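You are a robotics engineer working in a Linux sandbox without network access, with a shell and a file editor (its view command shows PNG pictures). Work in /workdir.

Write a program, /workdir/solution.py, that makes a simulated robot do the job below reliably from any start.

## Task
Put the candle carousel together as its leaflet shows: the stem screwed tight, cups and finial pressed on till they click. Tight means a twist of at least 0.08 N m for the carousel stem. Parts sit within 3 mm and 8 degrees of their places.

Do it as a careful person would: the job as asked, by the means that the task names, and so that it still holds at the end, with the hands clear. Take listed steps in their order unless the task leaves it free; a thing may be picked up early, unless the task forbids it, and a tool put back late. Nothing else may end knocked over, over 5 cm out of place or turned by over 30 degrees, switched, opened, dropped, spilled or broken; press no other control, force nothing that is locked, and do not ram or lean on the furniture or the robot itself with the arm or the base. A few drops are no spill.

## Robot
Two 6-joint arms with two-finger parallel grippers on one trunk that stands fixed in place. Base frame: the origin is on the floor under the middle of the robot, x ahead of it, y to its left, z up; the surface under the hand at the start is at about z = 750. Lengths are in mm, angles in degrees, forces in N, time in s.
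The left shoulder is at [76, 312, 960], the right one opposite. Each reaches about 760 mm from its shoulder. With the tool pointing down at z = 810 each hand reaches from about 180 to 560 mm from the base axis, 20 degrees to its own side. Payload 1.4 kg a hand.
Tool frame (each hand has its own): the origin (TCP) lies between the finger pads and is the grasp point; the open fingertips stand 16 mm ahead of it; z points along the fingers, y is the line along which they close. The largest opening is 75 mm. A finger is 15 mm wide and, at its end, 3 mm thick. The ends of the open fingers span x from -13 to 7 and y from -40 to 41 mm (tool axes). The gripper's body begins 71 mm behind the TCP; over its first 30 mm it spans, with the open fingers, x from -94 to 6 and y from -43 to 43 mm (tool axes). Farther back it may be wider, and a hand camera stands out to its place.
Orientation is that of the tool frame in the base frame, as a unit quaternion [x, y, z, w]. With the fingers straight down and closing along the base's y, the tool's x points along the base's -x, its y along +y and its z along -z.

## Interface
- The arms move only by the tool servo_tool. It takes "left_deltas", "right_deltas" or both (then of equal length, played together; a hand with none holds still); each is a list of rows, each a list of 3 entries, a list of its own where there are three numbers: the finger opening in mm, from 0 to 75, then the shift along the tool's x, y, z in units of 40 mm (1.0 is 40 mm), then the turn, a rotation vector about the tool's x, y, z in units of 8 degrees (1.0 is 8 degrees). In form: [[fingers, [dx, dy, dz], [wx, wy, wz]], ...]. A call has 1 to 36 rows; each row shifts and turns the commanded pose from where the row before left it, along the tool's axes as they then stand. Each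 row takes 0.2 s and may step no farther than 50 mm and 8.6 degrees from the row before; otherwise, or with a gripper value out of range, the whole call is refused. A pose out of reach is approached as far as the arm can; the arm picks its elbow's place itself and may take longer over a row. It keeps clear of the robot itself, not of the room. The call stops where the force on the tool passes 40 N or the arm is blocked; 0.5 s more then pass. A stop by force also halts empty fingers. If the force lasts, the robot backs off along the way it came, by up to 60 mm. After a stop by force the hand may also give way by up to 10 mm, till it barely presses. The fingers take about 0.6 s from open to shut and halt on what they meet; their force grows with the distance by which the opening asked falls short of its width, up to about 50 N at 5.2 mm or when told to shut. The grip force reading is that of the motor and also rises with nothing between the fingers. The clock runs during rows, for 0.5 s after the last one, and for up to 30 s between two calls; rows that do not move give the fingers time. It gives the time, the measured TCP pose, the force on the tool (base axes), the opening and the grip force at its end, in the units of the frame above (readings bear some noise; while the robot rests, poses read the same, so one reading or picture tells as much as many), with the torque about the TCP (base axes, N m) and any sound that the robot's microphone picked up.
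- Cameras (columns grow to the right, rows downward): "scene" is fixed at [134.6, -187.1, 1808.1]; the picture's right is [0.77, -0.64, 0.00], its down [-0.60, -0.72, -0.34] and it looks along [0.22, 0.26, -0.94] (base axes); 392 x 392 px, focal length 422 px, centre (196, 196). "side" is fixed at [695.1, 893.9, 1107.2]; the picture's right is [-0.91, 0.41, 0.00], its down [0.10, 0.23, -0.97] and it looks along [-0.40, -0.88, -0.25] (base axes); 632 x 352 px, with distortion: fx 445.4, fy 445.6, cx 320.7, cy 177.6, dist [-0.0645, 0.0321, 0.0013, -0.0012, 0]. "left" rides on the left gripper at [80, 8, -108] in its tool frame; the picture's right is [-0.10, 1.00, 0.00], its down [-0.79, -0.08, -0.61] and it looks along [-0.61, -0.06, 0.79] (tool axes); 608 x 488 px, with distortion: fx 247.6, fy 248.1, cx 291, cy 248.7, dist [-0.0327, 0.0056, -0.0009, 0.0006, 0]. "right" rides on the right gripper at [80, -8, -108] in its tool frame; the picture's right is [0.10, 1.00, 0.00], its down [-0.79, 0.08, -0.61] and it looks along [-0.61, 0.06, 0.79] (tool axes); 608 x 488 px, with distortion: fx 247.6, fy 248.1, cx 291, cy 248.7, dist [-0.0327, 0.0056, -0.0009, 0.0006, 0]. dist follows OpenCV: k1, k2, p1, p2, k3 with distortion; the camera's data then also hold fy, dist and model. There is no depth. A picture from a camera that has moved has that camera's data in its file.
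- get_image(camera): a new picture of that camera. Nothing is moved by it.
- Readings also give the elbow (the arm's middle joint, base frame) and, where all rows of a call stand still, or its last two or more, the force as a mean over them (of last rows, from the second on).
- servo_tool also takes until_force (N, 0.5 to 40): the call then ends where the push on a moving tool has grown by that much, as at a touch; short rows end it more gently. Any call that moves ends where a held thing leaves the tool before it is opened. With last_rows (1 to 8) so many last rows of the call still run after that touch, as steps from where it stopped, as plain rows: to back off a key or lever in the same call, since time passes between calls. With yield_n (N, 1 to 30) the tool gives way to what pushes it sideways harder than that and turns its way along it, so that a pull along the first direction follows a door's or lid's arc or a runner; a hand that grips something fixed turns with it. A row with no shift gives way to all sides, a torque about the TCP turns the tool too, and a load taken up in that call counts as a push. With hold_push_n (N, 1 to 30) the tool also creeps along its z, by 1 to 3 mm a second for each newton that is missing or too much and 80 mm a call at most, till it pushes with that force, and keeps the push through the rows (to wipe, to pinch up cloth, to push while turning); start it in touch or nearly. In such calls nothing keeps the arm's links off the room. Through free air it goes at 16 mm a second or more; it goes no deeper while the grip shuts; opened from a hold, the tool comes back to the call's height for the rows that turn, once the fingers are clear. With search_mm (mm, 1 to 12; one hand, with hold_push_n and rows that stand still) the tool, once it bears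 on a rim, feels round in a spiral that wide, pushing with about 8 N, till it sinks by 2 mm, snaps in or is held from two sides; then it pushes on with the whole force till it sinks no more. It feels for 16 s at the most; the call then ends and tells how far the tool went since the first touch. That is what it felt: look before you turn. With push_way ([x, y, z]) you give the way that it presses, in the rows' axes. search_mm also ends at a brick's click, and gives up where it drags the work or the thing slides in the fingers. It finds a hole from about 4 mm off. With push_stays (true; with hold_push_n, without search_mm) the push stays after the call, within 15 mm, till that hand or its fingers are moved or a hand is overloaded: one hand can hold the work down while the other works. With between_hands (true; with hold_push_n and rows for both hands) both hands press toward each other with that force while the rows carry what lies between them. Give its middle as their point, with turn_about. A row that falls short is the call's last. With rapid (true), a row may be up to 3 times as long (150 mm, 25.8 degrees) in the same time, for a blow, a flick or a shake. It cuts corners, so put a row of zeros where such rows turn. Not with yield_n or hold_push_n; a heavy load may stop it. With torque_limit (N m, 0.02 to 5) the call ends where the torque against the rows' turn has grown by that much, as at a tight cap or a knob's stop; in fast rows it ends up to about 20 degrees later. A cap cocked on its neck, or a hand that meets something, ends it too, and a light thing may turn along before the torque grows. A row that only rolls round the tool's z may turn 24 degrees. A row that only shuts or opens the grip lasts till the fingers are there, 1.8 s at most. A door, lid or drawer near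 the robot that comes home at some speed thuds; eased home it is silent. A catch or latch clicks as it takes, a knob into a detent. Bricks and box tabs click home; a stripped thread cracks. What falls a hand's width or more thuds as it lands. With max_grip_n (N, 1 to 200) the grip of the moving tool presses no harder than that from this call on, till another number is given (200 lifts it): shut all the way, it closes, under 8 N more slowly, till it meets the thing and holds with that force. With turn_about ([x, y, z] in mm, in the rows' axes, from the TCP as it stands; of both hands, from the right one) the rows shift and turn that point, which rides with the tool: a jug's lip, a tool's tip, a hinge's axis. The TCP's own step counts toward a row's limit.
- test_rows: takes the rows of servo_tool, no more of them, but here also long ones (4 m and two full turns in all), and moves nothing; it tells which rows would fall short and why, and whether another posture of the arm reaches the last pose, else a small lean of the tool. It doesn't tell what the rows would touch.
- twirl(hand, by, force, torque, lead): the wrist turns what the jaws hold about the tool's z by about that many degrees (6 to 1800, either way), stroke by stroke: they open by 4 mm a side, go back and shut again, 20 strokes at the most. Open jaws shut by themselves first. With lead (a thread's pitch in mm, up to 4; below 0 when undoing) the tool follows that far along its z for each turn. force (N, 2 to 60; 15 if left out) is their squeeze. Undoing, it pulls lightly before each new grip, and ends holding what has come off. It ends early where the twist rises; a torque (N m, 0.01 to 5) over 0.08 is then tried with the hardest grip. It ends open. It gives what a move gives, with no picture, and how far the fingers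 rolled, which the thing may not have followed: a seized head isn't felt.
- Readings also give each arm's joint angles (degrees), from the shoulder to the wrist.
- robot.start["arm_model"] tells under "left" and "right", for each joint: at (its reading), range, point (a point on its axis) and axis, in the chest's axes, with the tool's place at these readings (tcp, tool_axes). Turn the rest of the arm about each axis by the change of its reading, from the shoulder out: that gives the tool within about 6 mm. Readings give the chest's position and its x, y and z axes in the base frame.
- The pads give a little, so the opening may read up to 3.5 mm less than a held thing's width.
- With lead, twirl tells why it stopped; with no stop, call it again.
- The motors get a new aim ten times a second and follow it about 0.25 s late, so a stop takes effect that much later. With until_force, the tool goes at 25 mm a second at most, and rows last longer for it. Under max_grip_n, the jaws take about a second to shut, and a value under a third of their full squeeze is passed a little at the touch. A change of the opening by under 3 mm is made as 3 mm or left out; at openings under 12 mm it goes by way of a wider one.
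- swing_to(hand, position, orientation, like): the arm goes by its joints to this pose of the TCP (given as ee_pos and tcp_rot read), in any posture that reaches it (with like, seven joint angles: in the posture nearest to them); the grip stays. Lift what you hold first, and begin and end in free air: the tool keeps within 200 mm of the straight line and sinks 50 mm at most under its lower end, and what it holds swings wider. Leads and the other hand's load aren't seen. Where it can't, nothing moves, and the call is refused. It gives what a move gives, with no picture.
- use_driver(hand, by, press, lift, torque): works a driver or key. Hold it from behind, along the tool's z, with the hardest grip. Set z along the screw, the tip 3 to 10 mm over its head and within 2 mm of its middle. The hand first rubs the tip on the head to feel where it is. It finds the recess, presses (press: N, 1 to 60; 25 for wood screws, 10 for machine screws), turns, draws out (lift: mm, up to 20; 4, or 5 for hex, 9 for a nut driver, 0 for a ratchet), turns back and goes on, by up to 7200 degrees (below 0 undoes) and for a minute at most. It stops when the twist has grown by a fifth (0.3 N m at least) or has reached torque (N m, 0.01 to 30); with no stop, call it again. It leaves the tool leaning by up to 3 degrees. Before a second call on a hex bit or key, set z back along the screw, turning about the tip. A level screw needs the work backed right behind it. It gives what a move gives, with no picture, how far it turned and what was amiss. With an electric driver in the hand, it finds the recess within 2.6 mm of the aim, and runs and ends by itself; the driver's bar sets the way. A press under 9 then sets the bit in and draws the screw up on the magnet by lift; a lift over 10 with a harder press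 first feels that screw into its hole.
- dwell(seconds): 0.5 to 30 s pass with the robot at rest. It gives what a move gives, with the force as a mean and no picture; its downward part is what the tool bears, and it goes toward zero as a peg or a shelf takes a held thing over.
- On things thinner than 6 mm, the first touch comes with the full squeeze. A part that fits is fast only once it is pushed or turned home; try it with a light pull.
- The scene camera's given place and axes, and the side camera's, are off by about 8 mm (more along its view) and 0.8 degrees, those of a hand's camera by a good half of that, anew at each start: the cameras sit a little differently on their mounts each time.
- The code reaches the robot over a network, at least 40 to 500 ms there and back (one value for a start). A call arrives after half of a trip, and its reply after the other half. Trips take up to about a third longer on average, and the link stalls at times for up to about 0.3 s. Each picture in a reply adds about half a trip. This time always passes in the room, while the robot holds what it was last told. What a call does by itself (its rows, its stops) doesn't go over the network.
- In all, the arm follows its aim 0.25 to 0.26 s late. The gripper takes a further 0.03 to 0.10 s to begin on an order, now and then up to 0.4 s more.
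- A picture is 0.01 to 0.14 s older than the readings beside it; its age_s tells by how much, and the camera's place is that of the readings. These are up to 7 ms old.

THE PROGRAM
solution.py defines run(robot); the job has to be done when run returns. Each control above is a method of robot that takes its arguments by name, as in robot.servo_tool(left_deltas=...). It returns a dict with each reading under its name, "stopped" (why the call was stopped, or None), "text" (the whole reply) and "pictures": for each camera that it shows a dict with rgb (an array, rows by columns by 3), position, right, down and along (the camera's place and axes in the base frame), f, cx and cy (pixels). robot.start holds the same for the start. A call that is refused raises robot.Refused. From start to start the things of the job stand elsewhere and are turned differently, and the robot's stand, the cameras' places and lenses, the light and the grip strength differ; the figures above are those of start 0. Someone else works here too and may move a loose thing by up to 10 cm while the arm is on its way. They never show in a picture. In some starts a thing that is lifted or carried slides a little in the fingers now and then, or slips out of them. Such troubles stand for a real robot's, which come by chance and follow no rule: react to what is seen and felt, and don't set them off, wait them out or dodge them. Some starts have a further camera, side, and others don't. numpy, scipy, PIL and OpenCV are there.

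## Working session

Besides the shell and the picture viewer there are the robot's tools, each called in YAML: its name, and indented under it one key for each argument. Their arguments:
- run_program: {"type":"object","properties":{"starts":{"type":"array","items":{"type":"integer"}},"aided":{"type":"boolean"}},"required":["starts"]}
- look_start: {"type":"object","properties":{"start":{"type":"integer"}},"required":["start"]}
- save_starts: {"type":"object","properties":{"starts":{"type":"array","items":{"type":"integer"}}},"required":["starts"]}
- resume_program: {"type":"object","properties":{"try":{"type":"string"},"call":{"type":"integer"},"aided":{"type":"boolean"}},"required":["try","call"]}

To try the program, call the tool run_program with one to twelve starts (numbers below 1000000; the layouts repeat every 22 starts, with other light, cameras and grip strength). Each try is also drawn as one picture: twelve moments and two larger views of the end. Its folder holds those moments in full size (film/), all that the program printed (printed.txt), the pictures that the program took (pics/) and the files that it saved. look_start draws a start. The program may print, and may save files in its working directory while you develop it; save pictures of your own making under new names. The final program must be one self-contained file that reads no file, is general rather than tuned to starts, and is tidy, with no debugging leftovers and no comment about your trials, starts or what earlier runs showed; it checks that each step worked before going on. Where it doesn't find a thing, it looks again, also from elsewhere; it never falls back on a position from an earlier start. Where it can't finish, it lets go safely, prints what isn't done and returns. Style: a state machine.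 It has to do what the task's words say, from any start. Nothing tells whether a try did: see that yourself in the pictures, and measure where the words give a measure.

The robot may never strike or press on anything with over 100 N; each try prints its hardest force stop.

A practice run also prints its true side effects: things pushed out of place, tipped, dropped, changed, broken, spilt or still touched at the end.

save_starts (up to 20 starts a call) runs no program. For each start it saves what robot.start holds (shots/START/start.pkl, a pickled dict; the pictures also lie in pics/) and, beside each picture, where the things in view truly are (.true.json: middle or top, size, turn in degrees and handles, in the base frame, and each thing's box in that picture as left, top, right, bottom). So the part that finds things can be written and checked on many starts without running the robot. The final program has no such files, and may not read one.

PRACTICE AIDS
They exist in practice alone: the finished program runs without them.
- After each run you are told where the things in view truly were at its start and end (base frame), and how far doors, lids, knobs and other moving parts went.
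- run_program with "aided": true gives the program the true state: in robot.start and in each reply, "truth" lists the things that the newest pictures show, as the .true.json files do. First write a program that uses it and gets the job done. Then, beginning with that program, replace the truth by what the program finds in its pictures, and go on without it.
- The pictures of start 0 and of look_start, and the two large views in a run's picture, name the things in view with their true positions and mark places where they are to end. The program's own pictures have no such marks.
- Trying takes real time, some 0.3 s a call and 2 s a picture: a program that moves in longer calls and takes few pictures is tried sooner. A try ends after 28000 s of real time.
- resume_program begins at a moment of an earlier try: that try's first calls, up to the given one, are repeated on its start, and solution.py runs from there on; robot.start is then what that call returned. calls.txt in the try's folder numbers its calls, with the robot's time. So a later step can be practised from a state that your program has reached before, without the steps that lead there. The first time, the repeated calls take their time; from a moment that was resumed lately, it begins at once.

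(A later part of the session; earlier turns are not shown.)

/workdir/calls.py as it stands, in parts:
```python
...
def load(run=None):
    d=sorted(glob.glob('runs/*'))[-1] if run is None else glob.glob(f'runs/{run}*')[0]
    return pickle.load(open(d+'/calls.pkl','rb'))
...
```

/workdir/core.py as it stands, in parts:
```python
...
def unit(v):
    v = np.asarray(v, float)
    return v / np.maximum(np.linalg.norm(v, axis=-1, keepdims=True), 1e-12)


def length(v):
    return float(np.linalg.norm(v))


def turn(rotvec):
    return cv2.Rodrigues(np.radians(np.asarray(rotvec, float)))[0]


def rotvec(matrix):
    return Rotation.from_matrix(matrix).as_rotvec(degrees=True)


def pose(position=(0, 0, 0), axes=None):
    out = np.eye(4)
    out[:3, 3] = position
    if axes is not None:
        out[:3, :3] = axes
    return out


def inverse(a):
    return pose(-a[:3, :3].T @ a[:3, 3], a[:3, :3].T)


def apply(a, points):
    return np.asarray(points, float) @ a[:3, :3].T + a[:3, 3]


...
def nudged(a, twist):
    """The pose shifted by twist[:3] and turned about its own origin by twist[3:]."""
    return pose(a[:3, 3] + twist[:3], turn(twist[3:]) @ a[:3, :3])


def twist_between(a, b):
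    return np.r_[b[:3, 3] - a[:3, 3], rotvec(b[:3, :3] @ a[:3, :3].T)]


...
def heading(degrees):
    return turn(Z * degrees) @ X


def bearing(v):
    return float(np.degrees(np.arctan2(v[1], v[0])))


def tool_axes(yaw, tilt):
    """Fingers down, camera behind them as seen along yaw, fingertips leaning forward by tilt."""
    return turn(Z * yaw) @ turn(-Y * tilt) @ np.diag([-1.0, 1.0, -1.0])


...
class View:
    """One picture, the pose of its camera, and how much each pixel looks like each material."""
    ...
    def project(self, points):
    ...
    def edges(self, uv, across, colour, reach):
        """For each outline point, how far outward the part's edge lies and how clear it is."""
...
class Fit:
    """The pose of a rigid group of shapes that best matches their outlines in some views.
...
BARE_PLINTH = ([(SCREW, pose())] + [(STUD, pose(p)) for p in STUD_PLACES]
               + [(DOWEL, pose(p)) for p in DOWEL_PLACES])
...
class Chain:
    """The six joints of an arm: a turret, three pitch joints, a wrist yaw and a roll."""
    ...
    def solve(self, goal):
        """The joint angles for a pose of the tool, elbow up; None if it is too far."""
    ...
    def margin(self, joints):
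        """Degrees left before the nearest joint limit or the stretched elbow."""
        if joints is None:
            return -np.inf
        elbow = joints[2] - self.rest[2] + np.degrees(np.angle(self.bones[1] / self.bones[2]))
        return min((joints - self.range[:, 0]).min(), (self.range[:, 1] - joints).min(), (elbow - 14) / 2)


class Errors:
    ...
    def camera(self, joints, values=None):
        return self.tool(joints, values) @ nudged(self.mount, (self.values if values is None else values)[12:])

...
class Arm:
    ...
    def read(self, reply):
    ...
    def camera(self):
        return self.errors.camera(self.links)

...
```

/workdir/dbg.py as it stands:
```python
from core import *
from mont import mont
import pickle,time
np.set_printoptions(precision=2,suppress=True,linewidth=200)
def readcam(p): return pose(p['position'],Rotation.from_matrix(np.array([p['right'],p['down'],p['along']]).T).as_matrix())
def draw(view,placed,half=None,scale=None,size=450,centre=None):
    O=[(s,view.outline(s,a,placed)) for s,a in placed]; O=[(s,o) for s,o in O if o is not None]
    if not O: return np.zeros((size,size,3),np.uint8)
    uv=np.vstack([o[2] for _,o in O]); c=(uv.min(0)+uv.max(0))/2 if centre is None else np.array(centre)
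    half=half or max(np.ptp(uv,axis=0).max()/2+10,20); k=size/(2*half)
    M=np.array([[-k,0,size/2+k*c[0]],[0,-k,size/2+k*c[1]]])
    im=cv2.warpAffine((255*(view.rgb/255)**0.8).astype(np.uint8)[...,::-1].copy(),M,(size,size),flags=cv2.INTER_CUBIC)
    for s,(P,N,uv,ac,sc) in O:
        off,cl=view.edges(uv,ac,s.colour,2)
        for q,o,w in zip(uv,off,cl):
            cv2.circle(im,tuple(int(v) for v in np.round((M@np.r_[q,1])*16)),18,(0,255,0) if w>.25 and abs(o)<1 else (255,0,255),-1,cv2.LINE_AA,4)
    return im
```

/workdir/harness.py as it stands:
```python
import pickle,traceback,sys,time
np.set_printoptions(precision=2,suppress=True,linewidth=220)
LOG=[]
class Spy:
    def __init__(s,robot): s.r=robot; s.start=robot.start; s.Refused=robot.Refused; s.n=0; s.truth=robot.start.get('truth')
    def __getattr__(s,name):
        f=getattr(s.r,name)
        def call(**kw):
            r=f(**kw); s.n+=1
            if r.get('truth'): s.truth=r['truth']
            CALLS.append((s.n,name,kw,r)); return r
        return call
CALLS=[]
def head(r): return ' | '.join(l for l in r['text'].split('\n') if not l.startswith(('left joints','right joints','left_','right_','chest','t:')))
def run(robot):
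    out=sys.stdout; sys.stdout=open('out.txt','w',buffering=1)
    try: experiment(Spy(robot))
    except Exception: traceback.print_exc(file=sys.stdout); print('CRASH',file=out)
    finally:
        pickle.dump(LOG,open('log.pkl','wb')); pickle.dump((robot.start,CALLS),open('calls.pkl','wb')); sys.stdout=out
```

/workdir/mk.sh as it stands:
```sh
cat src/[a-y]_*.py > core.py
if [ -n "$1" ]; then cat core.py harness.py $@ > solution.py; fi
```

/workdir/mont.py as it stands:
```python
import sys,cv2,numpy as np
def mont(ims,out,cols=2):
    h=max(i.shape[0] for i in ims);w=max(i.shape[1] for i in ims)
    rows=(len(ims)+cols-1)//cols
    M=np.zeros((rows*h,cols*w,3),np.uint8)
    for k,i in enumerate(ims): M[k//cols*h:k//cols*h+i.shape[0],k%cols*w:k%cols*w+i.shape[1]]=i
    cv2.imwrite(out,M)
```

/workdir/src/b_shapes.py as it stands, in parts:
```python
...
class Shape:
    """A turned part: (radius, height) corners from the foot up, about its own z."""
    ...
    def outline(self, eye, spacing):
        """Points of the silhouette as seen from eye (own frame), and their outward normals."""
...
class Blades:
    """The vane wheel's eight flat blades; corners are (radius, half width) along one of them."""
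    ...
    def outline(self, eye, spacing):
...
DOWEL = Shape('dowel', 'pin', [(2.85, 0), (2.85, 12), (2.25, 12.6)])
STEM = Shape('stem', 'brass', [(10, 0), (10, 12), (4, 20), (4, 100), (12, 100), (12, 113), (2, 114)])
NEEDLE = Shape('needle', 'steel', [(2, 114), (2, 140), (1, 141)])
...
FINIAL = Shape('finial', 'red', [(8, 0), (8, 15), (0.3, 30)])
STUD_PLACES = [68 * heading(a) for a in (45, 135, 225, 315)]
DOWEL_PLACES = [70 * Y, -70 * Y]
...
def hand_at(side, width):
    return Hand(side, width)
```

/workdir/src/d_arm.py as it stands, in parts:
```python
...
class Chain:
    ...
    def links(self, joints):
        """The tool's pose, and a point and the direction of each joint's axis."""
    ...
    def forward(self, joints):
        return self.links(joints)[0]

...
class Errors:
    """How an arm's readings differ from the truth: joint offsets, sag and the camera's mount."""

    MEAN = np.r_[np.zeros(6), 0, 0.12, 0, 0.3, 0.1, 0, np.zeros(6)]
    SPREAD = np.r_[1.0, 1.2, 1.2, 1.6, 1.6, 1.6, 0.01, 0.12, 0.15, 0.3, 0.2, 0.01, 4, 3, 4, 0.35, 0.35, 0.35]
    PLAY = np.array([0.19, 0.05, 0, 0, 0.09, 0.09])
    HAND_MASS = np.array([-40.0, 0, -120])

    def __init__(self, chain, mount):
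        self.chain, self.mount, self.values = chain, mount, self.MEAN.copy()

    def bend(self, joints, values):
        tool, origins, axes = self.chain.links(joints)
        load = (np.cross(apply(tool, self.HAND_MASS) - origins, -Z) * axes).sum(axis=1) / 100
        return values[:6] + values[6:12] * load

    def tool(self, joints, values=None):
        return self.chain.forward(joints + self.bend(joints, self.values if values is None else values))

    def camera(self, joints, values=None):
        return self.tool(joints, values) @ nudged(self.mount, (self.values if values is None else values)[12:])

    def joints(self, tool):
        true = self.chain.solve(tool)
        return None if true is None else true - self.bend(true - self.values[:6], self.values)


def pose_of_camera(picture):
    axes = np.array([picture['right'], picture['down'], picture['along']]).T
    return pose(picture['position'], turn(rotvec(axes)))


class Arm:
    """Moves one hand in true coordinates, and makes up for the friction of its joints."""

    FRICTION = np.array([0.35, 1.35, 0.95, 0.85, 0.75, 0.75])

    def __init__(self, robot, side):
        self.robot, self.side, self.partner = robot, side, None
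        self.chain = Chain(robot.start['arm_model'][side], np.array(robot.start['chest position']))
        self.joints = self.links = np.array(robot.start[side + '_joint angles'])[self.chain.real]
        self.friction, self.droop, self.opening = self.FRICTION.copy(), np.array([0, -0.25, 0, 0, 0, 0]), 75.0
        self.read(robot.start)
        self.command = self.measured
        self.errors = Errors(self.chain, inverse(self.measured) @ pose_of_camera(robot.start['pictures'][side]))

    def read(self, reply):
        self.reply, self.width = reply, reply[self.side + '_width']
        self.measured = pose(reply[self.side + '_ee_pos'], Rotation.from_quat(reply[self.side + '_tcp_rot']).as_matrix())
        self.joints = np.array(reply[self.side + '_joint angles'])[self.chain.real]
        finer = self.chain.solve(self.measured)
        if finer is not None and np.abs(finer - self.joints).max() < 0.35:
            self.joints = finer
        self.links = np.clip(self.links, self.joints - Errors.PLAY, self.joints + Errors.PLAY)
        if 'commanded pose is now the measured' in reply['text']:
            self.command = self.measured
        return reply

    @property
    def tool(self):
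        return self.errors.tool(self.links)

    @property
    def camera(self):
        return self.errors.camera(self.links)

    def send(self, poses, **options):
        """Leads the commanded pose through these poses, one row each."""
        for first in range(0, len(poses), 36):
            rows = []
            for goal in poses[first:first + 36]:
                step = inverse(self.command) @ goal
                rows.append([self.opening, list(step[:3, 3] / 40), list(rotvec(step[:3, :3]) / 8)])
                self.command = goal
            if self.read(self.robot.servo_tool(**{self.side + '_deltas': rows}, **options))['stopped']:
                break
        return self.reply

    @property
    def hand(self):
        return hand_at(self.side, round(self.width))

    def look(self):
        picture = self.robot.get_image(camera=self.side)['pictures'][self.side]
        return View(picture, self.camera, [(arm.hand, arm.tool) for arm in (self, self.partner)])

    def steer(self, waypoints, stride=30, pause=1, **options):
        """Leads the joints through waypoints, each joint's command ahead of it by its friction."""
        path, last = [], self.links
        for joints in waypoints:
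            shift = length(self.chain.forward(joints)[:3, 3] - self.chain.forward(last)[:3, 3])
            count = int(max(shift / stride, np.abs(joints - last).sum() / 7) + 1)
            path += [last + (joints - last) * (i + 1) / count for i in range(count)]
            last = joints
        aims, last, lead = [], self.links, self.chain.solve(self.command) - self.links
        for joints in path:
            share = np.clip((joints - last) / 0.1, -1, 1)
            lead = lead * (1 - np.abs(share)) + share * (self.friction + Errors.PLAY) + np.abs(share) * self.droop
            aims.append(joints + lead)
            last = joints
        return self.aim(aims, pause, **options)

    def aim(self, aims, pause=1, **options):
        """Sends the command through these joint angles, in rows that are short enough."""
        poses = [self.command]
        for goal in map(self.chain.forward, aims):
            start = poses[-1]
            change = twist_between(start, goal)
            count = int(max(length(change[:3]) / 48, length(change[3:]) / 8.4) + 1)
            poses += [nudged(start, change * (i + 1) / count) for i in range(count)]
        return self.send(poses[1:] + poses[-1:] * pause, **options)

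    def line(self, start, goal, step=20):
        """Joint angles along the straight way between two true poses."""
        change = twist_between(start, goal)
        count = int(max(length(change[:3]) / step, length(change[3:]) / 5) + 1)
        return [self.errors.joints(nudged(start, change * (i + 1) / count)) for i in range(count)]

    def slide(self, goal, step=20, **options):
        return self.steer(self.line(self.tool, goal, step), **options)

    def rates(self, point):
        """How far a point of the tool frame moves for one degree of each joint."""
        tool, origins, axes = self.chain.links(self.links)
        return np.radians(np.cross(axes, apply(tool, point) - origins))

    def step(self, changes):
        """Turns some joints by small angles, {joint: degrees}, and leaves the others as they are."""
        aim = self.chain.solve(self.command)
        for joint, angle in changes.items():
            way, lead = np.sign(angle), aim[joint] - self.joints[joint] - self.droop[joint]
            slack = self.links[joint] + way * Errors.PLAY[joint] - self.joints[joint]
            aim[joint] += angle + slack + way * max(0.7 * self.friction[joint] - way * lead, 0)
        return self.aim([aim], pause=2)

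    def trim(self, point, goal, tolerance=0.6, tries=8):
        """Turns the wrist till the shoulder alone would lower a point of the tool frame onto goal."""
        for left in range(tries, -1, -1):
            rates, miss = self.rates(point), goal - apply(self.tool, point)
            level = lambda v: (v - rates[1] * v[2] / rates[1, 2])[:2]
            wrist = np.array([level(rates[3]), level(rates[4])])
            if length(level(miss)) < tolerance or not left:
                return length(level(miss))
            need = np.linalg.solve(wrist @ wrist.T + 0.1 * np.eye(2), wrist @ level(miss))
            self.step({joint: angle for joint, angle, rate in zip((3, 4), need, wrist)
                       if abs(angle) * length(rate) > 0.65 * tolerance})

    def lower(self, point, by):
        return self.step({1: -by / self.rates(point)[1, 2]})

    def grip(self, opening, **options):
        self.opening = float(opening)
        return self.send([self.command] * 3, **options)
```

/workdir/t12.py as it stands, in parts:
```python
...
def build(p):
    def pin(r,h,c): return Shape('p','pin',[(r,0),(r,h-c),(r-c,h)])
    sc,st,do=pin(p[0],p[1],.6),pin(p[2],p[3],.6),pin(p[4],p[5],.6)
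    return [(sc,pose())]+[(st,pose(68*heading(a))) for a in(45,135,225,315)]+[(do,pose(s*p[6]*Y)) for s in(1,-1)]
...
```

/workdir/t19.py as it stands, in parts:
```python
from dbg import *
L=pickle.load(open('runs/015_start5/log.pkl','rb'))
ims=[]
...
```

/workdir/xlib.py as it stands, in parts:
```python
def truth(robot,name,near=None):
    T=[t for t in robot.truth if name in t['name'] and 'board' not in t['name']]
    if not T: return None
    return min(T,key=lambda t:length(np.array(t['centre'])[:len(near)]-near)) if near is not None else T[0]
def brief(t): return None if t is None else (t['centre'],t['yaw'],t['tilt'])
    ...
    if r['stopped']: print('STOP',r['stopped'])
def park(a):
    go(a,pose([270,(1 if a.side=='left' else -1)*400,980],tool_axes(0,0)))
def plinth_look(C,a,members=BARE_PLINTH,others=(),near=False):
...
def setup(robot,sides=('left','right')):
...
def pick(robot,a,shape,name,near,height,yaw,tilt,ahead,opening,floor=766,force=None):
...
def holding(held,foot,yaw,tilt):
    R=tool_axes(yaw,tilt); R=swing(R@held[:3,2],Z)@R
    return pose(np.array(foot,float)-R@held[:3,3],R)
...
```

View /workdir/v1.png

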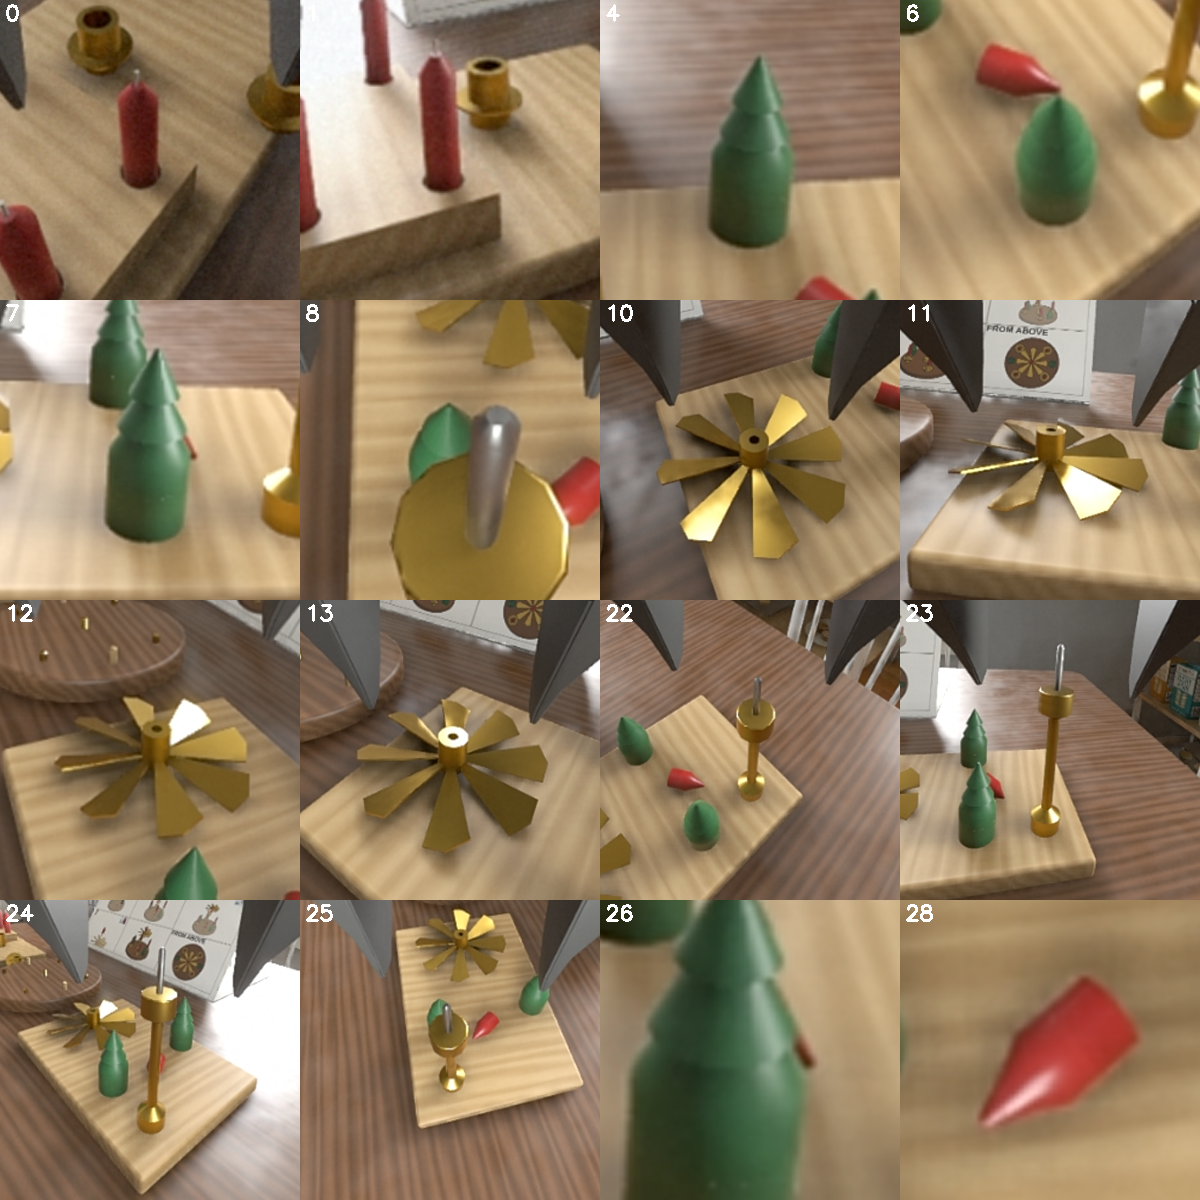

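```bash
cd /workdir && cat > shapefit.py <<'E'
from dbg import *
from scipy.spatial import cKDTree
def dense(v,M,P):
    U=[];N=[]; eye=v.camera[:3,3]
    for s,a in M:
        at=P@a; pts,n=s.outline(apply(inverse(at),eye),0.4); pts,n=apply(at,pts),n@at[:3,:3].T
        if not len(pts): continue
        uv=v.project(pts); t=unit(v.project(pts+0.1*unit(np.cross(n,pts-eye)))-uv); ac=np.c_[t[:,1],-t[:,0]]
        ac*=np.sign(((v.project(pts+0.1*n)-uv)*ac).sum(1))[:,None]; U.append(uv);N.append(ac)
    return np.vstack(U),np.vstack(N)
def resid(v,M,P,E,A):
    U,N=dense(v,M,P); i=cKDTree(np.c_[U,N*1.5]).query(np.c_[E,A*1.5])[1]
    return ((E-U[i])*N[i]).sum(1)
def shapefit(build,p,sig,V,spread,its=5,reach=(5,4,3,2.5,2.5,2,2,2)):
    p=np.array(p,float); p0=p.copy(); sig=np.array(sig,float); n=len(p)
    for it in range(its):
        M=build(p); H=np.diag(sig**-2.); g=-(p-p0)/sig**2; ms=[]
        for e in V:
            v=e[0]; fit=Fit([v],M,e[1],spread,axes=e[1][:3,:3],reaches=(16,12,8,5,3,2,2)); e[2:]=[fit.pose]; ms.append(fit.match)
            E=[];A=[];W=[]; placed=[(s,fit.pose@a) for s,a in M]
            for s,at in placed:
                o=v.outline(s,at,placed)
                if o is None: continue
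                off,cl=v.edges(o[2],o[3],s.colour,reach[it]); E.append(o[2]+o[3]*off[:,None]); A.append(o[3]); W.append(cl/(1+(off/(.5*reach[it]))**2))
            E=np.vstack(E);A=np.vstack(A);W=np.concatenate(W); r=resid(v,M,fit.pose,E,A); J=np.zeros((len(E),n+6))
            for k in range(n): J[:,k]=-(resid(v,build(p+.2*np.eye(n)[k]),fit.pose,E,A)-r)/.2
            for k in range(6): J[:,n+k]=-(resid(v,M,nudged(fit.pose,.2*np.eye(6)[k]),E,A)-r)/.2
            J=np.clip(J,-8,8); h=J.T@(J*W[:,None]); b=J.T@(W*r); fr=np.kron(np.eye(2),e[1][:3,:3]); pr=fr@np.diag(np.array(spread,float)**-2)@fr.T
            b[n:]-=pr@twist_between(e[1],fit.pose); i=np.linalg.inv(h[n:,n:]+pr)
            H+=h[:n,:n]-h[:n,n:]@i@h[n:,:n]; g+=b[:n]-h[:n,n:]@i@b[n:]
        p=p+np.linalg.solve(H,g); print(p,np.round(ms,2))
    return p
def views(name,idx=None):
    L=pickle.load(open('runs/015_start5/log.pkl','rb')); V=[]
    for i,(t,sh,p,cam,side,tool) in enumerate(L):
        if name in t['name'] and (idx is None or i in idx):
            R=turn(Z*t['yaw'])@turn(Y*t['tilt']); V.append([View(p,cam,[(hand_at(side,75),tool)]),pose(np.array(t['centre'])+sh-R[:,2]*t['size'][2]/2,R)])
    return V
def show(V,M,out='v1.png',cols=4,size=330): mont([draw(e[0],[(s,e[2]@a) for s,a in M],size=size) for e in V],out,cols)
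E
cat > t20.py <<'E'
from shapefit import *
ims=[]
def add(V,M): ims.extend(draw(e[0],[(s,e[2]@a) for s,a in M],size=330) for e in V[:4])
b=lambda p:[(Shape('t','green',[(p[0],0),(p[0],p[1]),(p[2],p[3]),(p[4],p[3]),(p[5],p[6]),(p[7],p[6]),(.3,p[8])]),pose())]
V=views('tree',(4,5,6,7,9)); p=shapefit(b,[13,24,9,33,10.5,6.5,43,8,58],[.3,3,2,3,2,2,3,2,.5],V,[5,5,1,.5,.5,.01]); add(V,b(p))
b=lambda p:[(Shape('s','brass',[(p[0],0),(p[0],p[1]),(p[2],p[3]),(p[2],p[4]),(p[5],p[4]),(p[5],p[6])]),pose())]
V=views('stem'); p=shapefit(b,[10,12,4,20,100,12,113],[1,3,1,3,3,.3,3],V,[5,5,1,.5,.5,.01]); add(V,b(p)+[(NEEDLE,pose())])
b=lambda p:[(Shape('c','red',[(p[0],0),(p[0],p[1]),(p[2],p[3])]),pose())]
V=views('carousel candle'); p=shapefit(b,[6.5,54,2.5,59],[.3,3,1,3],V,[5,5,1,.5,.5,.01]); add(V,b(p))
b=lambda p:[(Shape('c','red',[(p[0],0),(p[0],p[1]),(p[2],p[3])]),pose())]
V=views('finial',(27,28,29)); p=shapefit(b,[8,15,.5,30],[.3,3,1,.3],V,[1,5,5,5,1,.01]); add(V,b(p))
mont(ims,'v1.png',4)
E
python t20.py
```

```text
[12.76 24.78  8.94 32.9  10.61  6.56 43.69  7.74 58.45] [0.76 0.83 0.68 0.66 0.68]
[12.71 24.83  8.79 32.77 10.7   5.89 44.18  7.7  58.34] [0.77 0.81 0.71 0.66 0.74]
[12.73 24.47  8.9  32.72 10.73  5.44 44.16  7.76 58.29] [0.78 0.81 0.69 0.69 0.75]
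[12.72 24.33  8.87 32.73 10.71  5.57 44.25  7.72 58.4 ] [0.8  0.82 0.71 0.7  0.73]
[12.71 24.57  8.79 32.66 10.71  5.39 44.19  7.72 58.39] [0.8  0.82 0.7  0.69 0.74]
[ 10.8   11.81   3.84  19.05  97.58  11.49 112.58] [0.76 0.73 0.76 0.7 ]
[ 10.98  11.68   3.81  20.28  97.32  11.49 112.52] [0.91 0.86 0.89 0.89]
[ 10.95  12.33   3.81  20.47  97.43  11.52 112.69] [0.91 0.9  0.89 0.89]
[ 10.96  12.51   3.81  20.13  97.48  11.57 112.68] [0.92 0.88 0.92 0.89]
[ 10.97  12.4    3.8   20.16  97.49  11.59 112.65] [0.92 0.89 0.93 0.88]
[ 6.26 56.19  2.3  62.08] [0.7  0.62 0.69 0.73]
[ 6.21 57.08  3.23 62.12] [0.66 0.66 0.69 0.71]
[ 6.2  57.25  3.14 62.56] [0.62 0.65 0.66 0.69]
[ 6.19 57.3   3.11 62.64] [0.62 0.65 0.67 0.67]
[ 6.19 57.33  3.16 62.6 ] [0.62 0.65 0.66 0.66]
[ 7.55 15.53 -0.09 29.97] [0.07 0.6  0.3 ]
[ 7.57 16.16 -0.01 29.98] [0.11 0.59 0.38]
[ 7.64 16.32  0.39 29.99] [0.09 0.61 0.37]
[ 7.63 16.43  0.55 30.  ] [0.11 0.61 0.37]
[ 7.63 16.3   0.57 30.  ] [0.11 0.59 0.37]
```

View /workdir/v1.png

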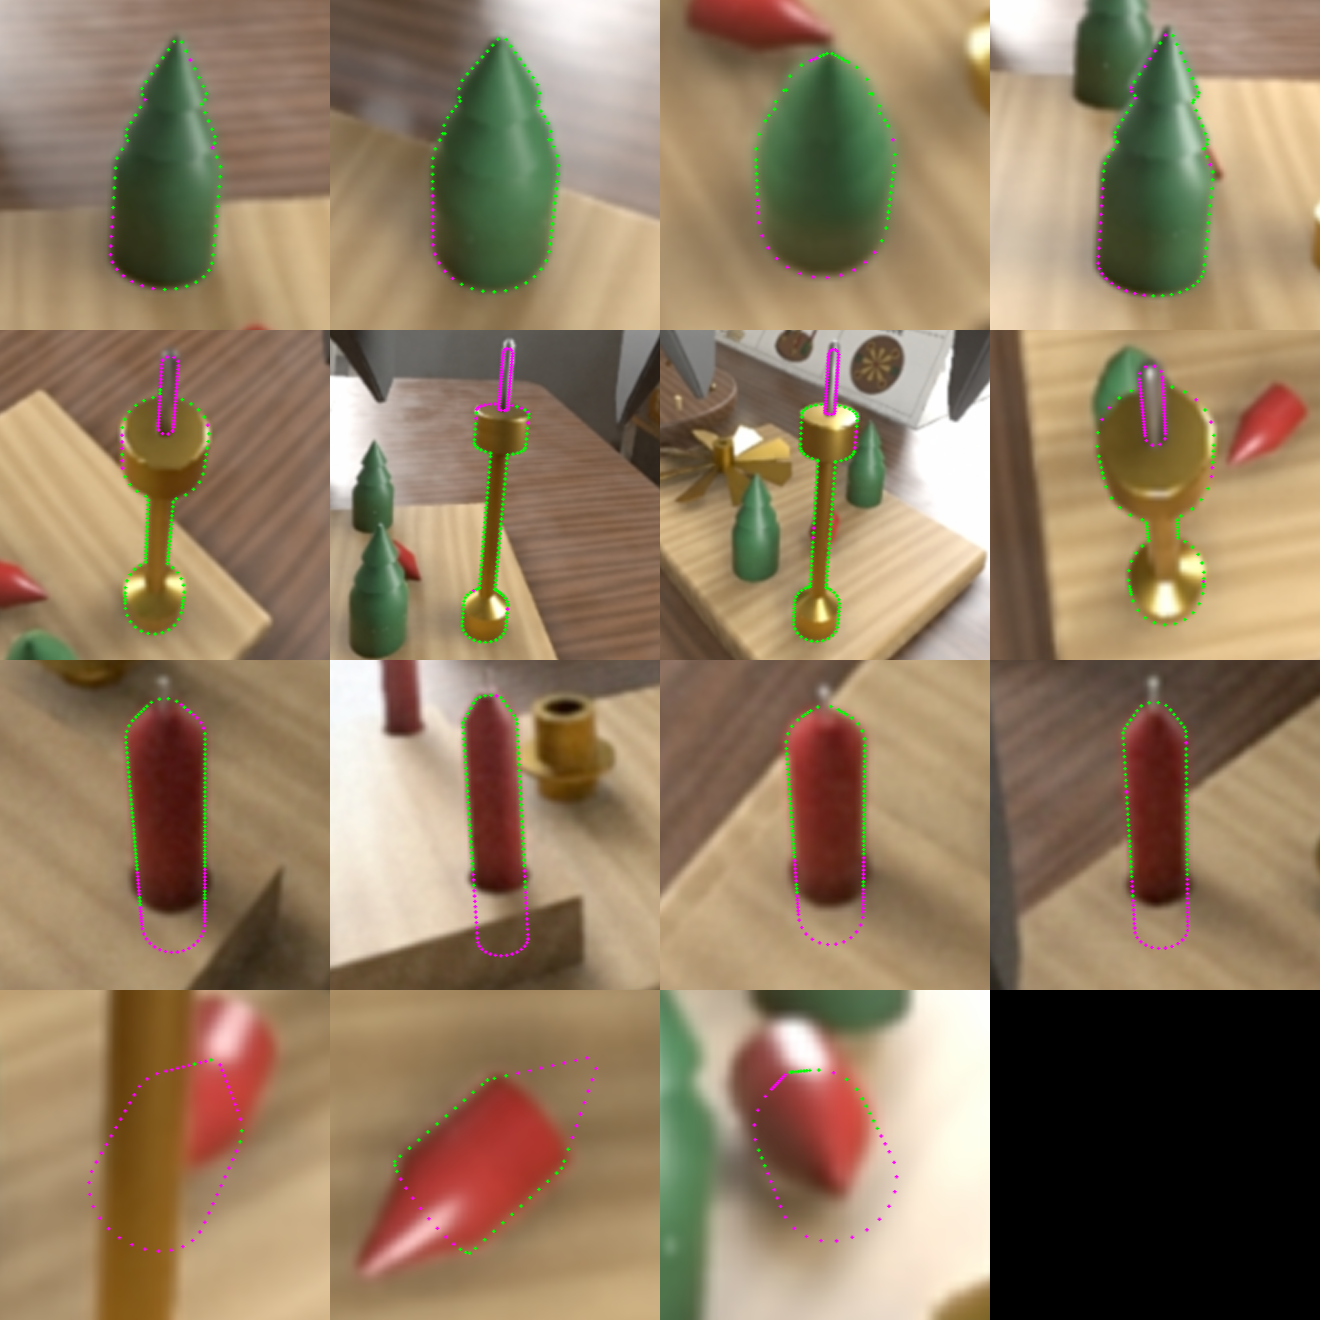

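```bash
cd /workdir && cat > t21.py <<'E'
from shapefit import *
ims=[]
def add(V,M): ims.extend(draw(e[0],[(s,e[2]@a) for s,a in M],size=330) for e in V[:4])
b=lambda p:[(Shape('h','brass',[(p[0],0),(p[0],p[1])]),pose()),(Blades([(7,p[2]),(p[3],p[4]),(p[5],0)],p[6],p[7]),pose())]
V=views('vane'); best=None
for pitch in(25,-25):
  for h in (5,9):
    for yaw in range(0,45,5):
        p=[7,21,2.5,49,11,54,h,pitch]; m=np.mean([Fit([e[0]],b(p),e[1]@pose(axes=turn(Z*yaw)),[4,4,1,.5,.5,4],reaches=(6,4,2)).match for e in V])
        if best is None or m>best[0]: best=(m,p,yaw)
print(best)
for e in V: e[1]=e[1]@pose(axes=turn(Z*best[2]))
p=shapefit(b,best[1],[1,1,2,3,3,1,4,10],V,[5,5,1.5,.5,.5,5],its=7); add(V,b(p))
print([ (e[2][:3,3],bearing(e[2][:3,0])) for e in V])
b=lambda p:[(Shape('c','red',[(p[0],0),(p[0],p[1]),(p[2],p[3])]),pose())]
V=views('finial',(28,29)); best=None
for yaw in range(0,360,15):
    R=turn(Z*yaw)@turn(Y*90); P=pose(V[0][1][:3,3]+V[0][1][:3,2]*15-R[:,2]*15,R)
    m=np.mean([Fit([e[0]],b([8,15,.5,30]),P,[1,5,5,8,1,.01],axes=R).match for e in V])
    if best is None or m>best[0]: best=(m,P,yaw)
print(best[0],best[2])
for e in V: e[1]=best[1]
p=shapefit(b,[8,15,.5,30],[.3,3,1,.3],V,[1,5,5,8,1,.01]); add(V,b(p))
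mont(ims,'v1.png',4)
E
python t21.py
```

```text
(np.float64(0.6151233634073758), [7, 21, 2.5, 49, 11, 54, 9, 25], 40)
[ 7.27 21.11  2.43 49.4  11.   53.34  9.29 24.42] [0.76 0.33 0.64 0.7 ]
[ 7.75 20.41  2.22 49.28 11.02 53.25  8.88 22.76] [0.81 0.34 0.63 0.72]
[ 7.9  20.35  2.2  49.38 11.03 53.3   8.68 22.55] [0.8  0.38 0.67 0.76]
[ 8.04 20.25  2.2  49.42 11.03 53.34  8.45 22.39] [0.81 0.4  0.64 0.74]
[ 8.08 20.22  2.18 49.37 11.02 53.3   8.3  22.1 ] [0.81 0.4  0.64 0.74]
[ 8.11 20.41  2.17 49.36 11.01 53.33  8.43 21.99] [0.8  0.41 0.63 0.73]
[ 8.16 20.52  2.17 49.36 11.02 53.31  8.41 21.99] [0.81 0.39 0.63 0.74]
[(array([464.9 , -79.04, 763.73]), 30.788272135469015), (array([465.33, -77.7 , 764.54]), 30.9951735555664), (array([468.55, -81.05, 767.87]), 30.87004132014565), (array([465.9 , -80.07, 764.49]), 30.79975335304128)]
0.8824404761904762 210
[ 7.81 14.99  0.73 30.01] [0.98 0.76]
[ 7.8  15.18  0.89 29.97] [0.98 0.77]
[ 7.8  15.34  0.91 29.96] [0.98 0.77]
[ 7.79 15.36  0.91 29.96] [0.98 0.82]
[ 7.79 15.38  0.89 29.96] [0.98 0.82]
```

View /workdir/v1.png

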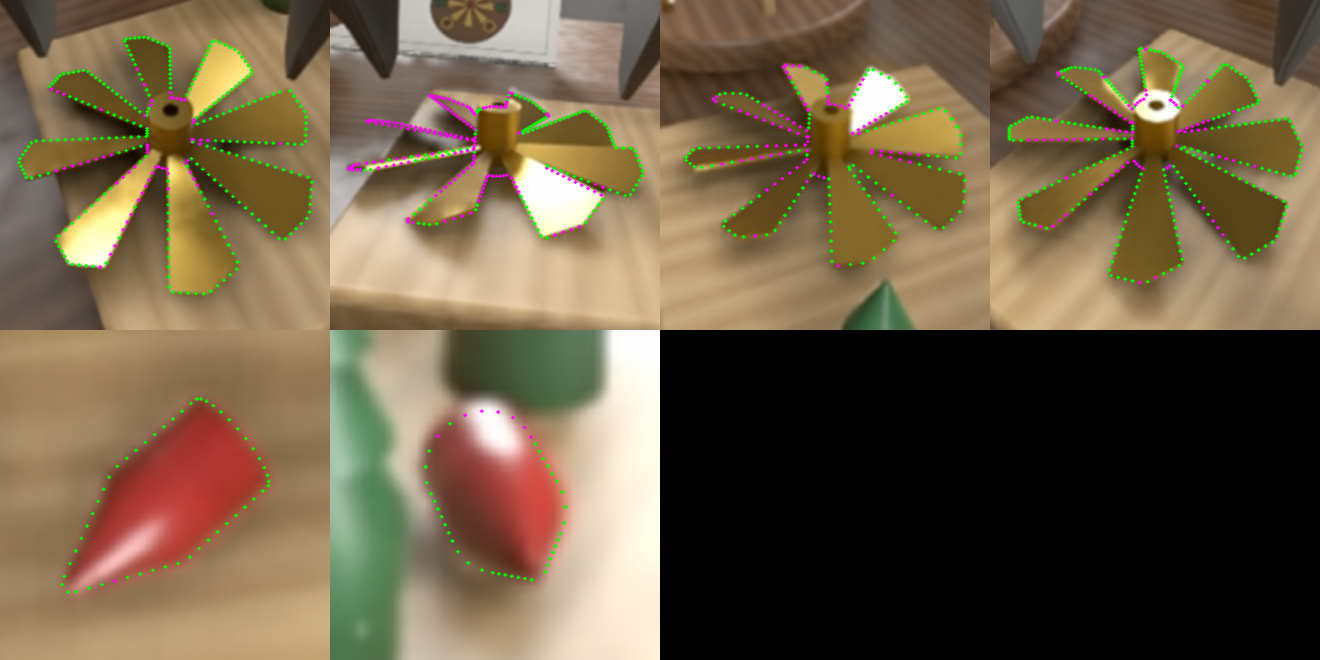

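```bash
cd /workdir && python - <<'E'
import re
s=open('src/b_shapes.py').read()
a=s.index("STEM = Shape"); b=s.index("STUD_PLACES")
s=s[:a]+'''STEM = Shape('stem', 'brass', [(10.9, 0), (10.9, 12), (3.9, 20), (3.9, 96), (11.6, 96), (11.6, 111)])
NEEDLE = Shape('needle', 'steel', [(2, 111), (2, 140), (1, 141)])
CUP = Shape('cup', 'brass', [(9.5, 0), (9.5, 10), (16, 11), (16, 12), (10, 12), (10, 28)])
TREE = Shape('tree', 'green', [(12.8, 0), (12.8, 24), (8.8, 32.5), (10.7, 32.5), (5.5, 44), (7.7, 44), (0.3, 58)])
CANDLE = Shape('candle', 'red', [(6.3, 0), (6.3, 55), (3, 60)])
WHEEL = Shape('vane wheel', 'brass', [(7, 0), (7, 21)])
BLADES = Blades([(7, 2.2), (49.4, 11), (53.3, 0)], 7, 22)
FINIAL = Shape('finial', 'red', [(7.8, 0), (7.8, 15.3), (0.9, 30)])
'''+s[b:]
open('src/b_shapes.py','w').write(s)
E
sh mk.sh; cat > t22.py <<'E'
from dbg import *
s=pickle.load(open('shots/3/start.pkl','rb'))
ch=Chain(s['arm_model']['right'],np.array(s['chest position'])); print(ch.range,ch.origins,ch.wrist,np.abs(ch.bones),ch.rest)
for d in (440,470,500,540,580,610):
    row=[]
    for tilt in (0,10,20,30,40,50,60,70):
        ok=[y for y in range(-180,181,5) if ch.margin(ch.solve(pose(ch.origins[0]*[1,1,0]+heading(35)*d+Z*875,tool_axes(35+y,tilt))))>4]
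        row.append((tilt,ok[0],ok[-1],len(ok)*5) if ok else None)
    print(d,row)
E
python t22.py; grep -h "out of reach" -r runs/015_start5/calls.txt | head -3; python - <<'E'
import pickle
s,C=pickle.load(open('/workdir/runs/015_start5/calls.pkl','rb'))
for n,name,kw,r in C:
    if 'out of reach' in r['text']: print(n,r['text'][:700]); print(r.keys()); break
E
```

```text
[[-148.  173.]
 [ -88.  118.]
 [   2.  175.]
 [ -88.   88.]
 [   2.  178.]
 [-118.  118.]] [[  59.9  -300.1   919.1 ]
 [  78.1  -308.4   960.  ]
 [ 104.3  -320.3  1222.4 ]
 [ 333.5  -424.7  1207.9 ]
 [ 367.8  -440.3  1133.  ]
 [ 331.17 -423.67 1098.6 ]] [ -43.97   -0.01 -166.25] [ 45.53 263.97 252.27  74.01] [-24.48   6.26 100.8   74.27  90.   -23.84]
440 [(0, -115, 115, 235), (10, -115, 115, 235), (20, -110, 110, 225), (30, -105, 105, 215), (40, -95, 95, 195), (50, -90, 90, 185), (60, -85, 85, 175), (70, -80, 80, 165)]
470 [(0, -115, 115, 150), (10, -115, 115, 235), (20, -105, 105, 215), (30, -95, 95, 195), (40, -90, 90, 185), (50, -85, 85, 175), (60, -80, 80, 165), (70, -80, 80, 165)]
500 [(0, -115, 115, 60), (10, -95, 95, 100), (20, -85, 85, 175), (30, -85, 85, 175), (40, -85, 85, 175), (50, -80, 80, 165), (60, -80, 80, 165), (70, -75, 75, 155)]
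540 [None, None, (20, -20, 20, 45), (30, -60, 60, 125), (40, -65, 65, 135), (50, -70, 70, 145), (60, -70, 70, 145), (70, -70, 70, 145)]
580 [None, None, None, (30, -20, 20, 45), (40, -50, 50, 105), (50, -60, 60, 125), (60, -65, 65, 135), (70, -65, 65, 135)]
610 [None, None, None, None, (40, -30, 30, 65), (50, -50, 50, 105), (60, -55, 55, 115), (70, -60, 60, 125)]
29 t: 111.2
left_ee_pos: [505.7, 376.2, 958.8]
left_tcp_rot: [0.421, 0.901, -0.061, 0.084]
left_wrist_force: [-4.9, -0.4, -2.9]
left_ft_torque: [-0.03, -0.06, 0.0]
left_width: 75.0
left_gripper_force: 0.1
left_joint angles: [-9.1, 47.2, 0.0, 41.7, 87.0, 78.8, -58.7]
left_elbow: [271.0, 333.9, 1138.9]
left hand out of reach, approached as far as the arm can: row 9 (row 9: joint 4 at its end (1 is at the shoulder); short by 5.0 mm and 0.0 degrees)
right_ee_pos: [267.4, -392.0, 977.6]
right_tcp_rot: [0.011, 1.0, 0.02, 0.016]
right_wrist_force: [1.3, -1.2, 0.2]
right_ft_torque: [-0.05, 0.03, -0.03]
right_width: 75.0
right_gripper_force: 0.1
right_joint angles: [-22.0, -1.8, 0.0, 106.6, 74.2, 87.2, 
dict_keys(['stopped', 'text', 't', 'left_ee_pos', 'left_tcp_rot', 'left_wrist_force', 'left_ft_torque', 'left_width', 'left_gripper_force', 'left_joint angles', 'left_elbow', 'left hand out of reach, approached as far as the arm can', 'right_ee_pos', 'right_tcp_rot', 'right_wrist_force', 'right_ft_torque', 'right_width', 'right_gripper_force', 'right_joint angles', 'right_elbow', "left joints allow a turn about the tool's z of", 'chest position', 'chest axes', 'truth', 'pictures'])
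```

```bash
cd /workdir && python - <<'E'
s=open('src/d_arm.py').read()
s=s.replace("PLAY = np.array([0.19, 0.05, 0, 0, 0.09, 0.09])","PLAY = np.array([0.19, 0, 0, 0, 0.09, 0.09])")
a=s.index("class Arm:")
s=s[:a]+'''class Arm:
    """Moves one hand in true coordinates, and makes up for the friction and give of its joints."""

    FRICTION = np.array([0.35, 1.35, 0.95, 0.85, 0.75, 0.75])
    DROOP = np.array([0, -0.25, 0, 0, 0, 0])
    STIFFNESS = np.array([1.4, 1.4, 1.4, 0.175, 0.175, 0.175])

    def __init__(self, robot, side):
        self.robot, self.side, self.partner, self.opening = robot, side, None, 75.0
        self.chain = Chain(robot.start['arm_model'][side], np.array(robot.start['chest position']))
        self.links = np.array(robot.start[side + '_joint angles'])[self.chain.real]
        self.read(robot.start)
        self.command, self.aimed = self.measured, self.joints
        self.errors = Errors(self.chain, inverse(self.measured) @ pose_of_camera(robot.start['pictures'][side]))

    def read(self, reply):
        self.reply, self.width = reply, reply[self.side + '_width']
        self.measured = pose(reply[self.side + '_ee_pos'], Rotation.from_quat(reply[self.side + '_tcp_rot']).as_matrix())
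        self.joints = np.array(reply[self.side + '_joint angles'])[self.chain.real]
        finer = self.chain.solve(self.measured)
        if finer is not None and np.abs(finer - self.joints).max() < 0.35:
            self.joints = finer
        self.links = np.clip(self.links, self.joints - Errors.PLAY, self.joints + Errors.PLAY)
        if 'commanded pose is now the measured' in reply['text']:
            self.command, self.aimed = self.measured, self.joints
        return reply

    @property
    def tool(self):
        return self.errors.tool(self.links)

    @property
    def camera(self):
        return self.errors.camera(self.links)

    @property
    def hand(self):
        return hand_at(self.side, round(self.width))

    def look(self):
        picture = self.robot.get_image(camera=self.side)['pictures'][self.side]
        return View(picture, self.camera, [(arm.hand, arm.tool) for arm in (self, self.partner)])

    def regain(self):
        """Makes the present pose the commanded one, after the command was lost track of."""
        here, joints = self.measured, self.joints
        self.read(self.robot.swing_to(hand=self.side, position=list(here[:3, 3]),
                                      orientation=list(Rotation.from_matrix(here[:3, :3]).as_quat())))
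        self.command, self.aimed = here, joints

    def aim(self, aims, pause=1, **options):
        """Leads the command through these joint angles, in rows that are short enough."""
        path = [self.aimed]
        for goal in np.clip(aims, self.chain.range[:, 0] + 0.7, self.chain.range[:, 1] - 0.7):
            start = path[-1]
            change = twist_between(self.chain.forward(start), self.chain.forward(goal))
            count = int(max(length(change[:3]) / 44, length(change[3:]) / 7.8) + 1)
            path += [start + (goal - start) * (i + 1) / count for i in range(count)]
        path = path[1:] + path[-1:] * pause
        for first in range(0, len(path), 36):
            rows = []
            for joints in path[first:first + 36]:
                goal = self.chain.forward(joints)
                step = inverse(self.command) @ goal
                rows.append([self.opening, list(step[:3, 3] / 40), list(rotvec(step[:3, :3]) / 8)])
                self.command, self.aimed = goal, joints
            reply = self.read(self.robot.servo_tool(**{self.side + '_deltas': rows}, **options))
            if 'out of reach' in reply['text']:
                print('OUT OF REACH', reply['text'])
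                self.regain()
                return reply
            if reply['stopped']:
                break
        return self.reply

    def steer(self, waypoints, stride=30, pause=1, load=np.zeros(6), **options):
        """Leads the joints through waypoints, each joint's command ahead of it by its friction."""
        path, last = [], self.links
        for joints in waypoints:
            shift = length(self.chain.forward(joints)[:3, 3] - self.chain.forward(last)[:3, 3])
            count = int(max(shift / stride, np.abs(joints - last).sum() / 7) + 1)
            path += [last + (joints - last) * (i + 1) / count for i in range(count)]
            last = joints
        aims, last = [], self.links
        lead = np.clip(self.aimed - self.links, -self.FRICTION, self.FRICTION)
        for joints in path:
            share = np.clip((joints - last) / 0.1, -1, 1)
            lead = lead * (1 - np.abs(share)) + share * (self.FRICTION + Errors.PLAY) + np.abs(share) * self.DROOP
            aims.append(joints + lead + load)
            last = joints
        return self.aim(aims, pause, **options)

    def line(self, start, goal, step=20):
        """Joint angles along the straight way between two true poses."""
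        change = twist_between(start, goal)
        count = int(max(length(change[:3]) / step, length(change[3:]) / 5) + 1)
        return [self.errors.joints(nudged(start, change * (i + 1) / count)) for i in range(count)]

    def slide(self, goal, step=20, **options):
        return self.steer(self.line(self.tool, goal, step), **options)

    def rates(self, point, joints=None):
        """How far a point of the tool frame moves for one degree of each joint."""
        tool, origins, axes = self.chain.links(self.links if joints is None else joints)
        return np.radians(np.cross(axes, apply(tool, point) - origins))

    def strain(self, point, force, joints=None):
        """How far each joint's command has to lead for a point of the tool frame to exert force."""
        return np.degrees(self.rates(point, joints)) @ force / 1000 / self.STIFFNESS

    def relax(self):
        """Lets each joint's command rest where the joint stands."""
        return self.aim([self.joints + self.DROOP], pause=2)

    def step(self, changes):
        """Turns some joints by small angles, {joint: degrees}, and leaves the others as they are."""
        aim = self.aimed.copy()
        for joint, angle in changes.items():
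            way, lead = np.sign(angle), aim[joint] - self.joints[joint] - self.DROOP[joint]
            slack = self.links[joint] + way * Errors.PLAY[joint] - self.joints[joint]
            aim[joint] += angle + slack + way * max(0.7 * self.FRICTION[joint] - way * lead, 0)
        return self.aim([aim], pause=2)

    def trim(self, point, goal, tolerance=0.6, tries=8):
        """Turns the wrist till the shoulder alone would lower a point of the tool frame onto goal."""
        for left in range(tries, -1, -1):
            rates, miss = self.rates(point), goal - apply(self.tool, point)
            level = lambda v: (v - rates[1] * v[2] / rates[1, 2])[:2]
            wrist = np.array([level(rates[3]), level(rates[4])])
            if length(level(miss)) < tolerance or not left:
                return length(level(miss))
            need = np.linalg.solve(wrist @ wrist.T + 0.1 * np.eye(2), wrist @ level(miss))
            self.step({joint: angle for joint, angle, rate in zip((3, 4), need, wrist)
                       if abs(angle) * length(rate) > 0.65 * tolerance})

    def lower(self, point, by):
        return self.step({1: -by / self.rates(point)[1, 2]})

    def push(self, point, force, **options):
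        """Presses with a point of the tool frame, which stays where it is, with this force."""
        lead = self.strain(point, force) + self.DROOP
        lead[1] += self.FRICTION[1] * np.sign(lead[1] - self.DROOP[1])
        return self.aim(np.linspace(self.aimed, self.joints + lead, 4)[1:], pause=2, **options)

    def grip(self, opening, **options):
        self.opening = float(opening)
        return self.aim([self.aimed], pause=2, **options)


'''
open('src/d_arm.py','w').write(s)

s=open('xlib.py').read()
a=s.index("def go("); b=s.index("def park")
s=s[:a]+'''def lifted(a,q,up):
    q=q.copy()
    while a.chain.forward(q)[2,3]<up: q[1]-=0.5
    return q
def go(a,goal,up=960):
    g=a.errors.joints(goal); assert a.chain.margin(g)>2,('unreachable',g)
    r=a.steer([lifted(a,a.links,up),lifted(a,g,up),g])
    if r['stopped']: print('STOP',r['stopped'])
'''+s[b:]
open('xlib.py','w').write(s)
E
cat > x5.py <<'E'
def rep(robot,a,name,held,tag=''):
    t=truth(robot,name,apply(a.tool,held[:3,3])); p=truth(robot,'plinth')
    print(robot.n,tag,'|',brief(t),'PL',brief(p),'foot',apply(a.tool,held[:3,3]),'F',a.reply[a.side+'_wrist_force'],'T',a.reply[a.side+'_ft_torque'],'w',a.width,'lead',a.aimed-a.joints,head(a.reply),a.reply['stopped'] or '')
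def align(robot,C,a,shape,held,local,hover,yaw,tilt,members,looks=2):
    for k in range(looks):
        v=plinth_look(C,a,members,[(shape,a.tool@held)],near=True); tool=v.tool
        f=Fit([v],[(shape,pose())],tool@held,[1.5,1.5,.5,1,1,1],reaches=(5,3,2,2)); print(' in hand',twist_between(tool@held,f.pose),round(f.match,2))
        held=inverse(tool)@f.pose; goal=apply(C.plinth,local)+(a.tool[:3,3]-tool[:3,3]); print(' miss',apply(a.tool,held[:3,3])-goal,'lean',(a.tool@held)[:2,2]*57)
        if k<looks-1: a.slide(holding(held,goal+Z*hover,yaw,tilt),step=5)
    return held,goal
def experiment(robot):
    A,C=setup(robot,('right',)); a=A['right']
    s=np.array(truth(robot,'stem')['centre']); tilt=45
    held=pick(robot,a,STEM,'stem',None,103.5,bearing(s-a.chain.origins[0]),tilt,2,50)
    b=bearing(C.plinth[:3,3]-a.chain.origins[0]); yaw=b+35
    go(a,holding(held,C.plinth[:3,3]+Z*22,yaw,tilt),990)
    held,goal=align(robot,C,a,STEM,held,np.zeros(3),13,yaw,tilt,BARE_PLINTH); P=held[:3,3]
    a.relax(); print('trim',a.trim(P,goal+Z*8)); rep(robot,a,'stem',held)
    for k in range(5):
        a.lower(P,3); a.look(); rep(robot,a,'stem',held,'lower')
E
sh mk.sh xlib.py x5.py
```

```text
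(no output)
```

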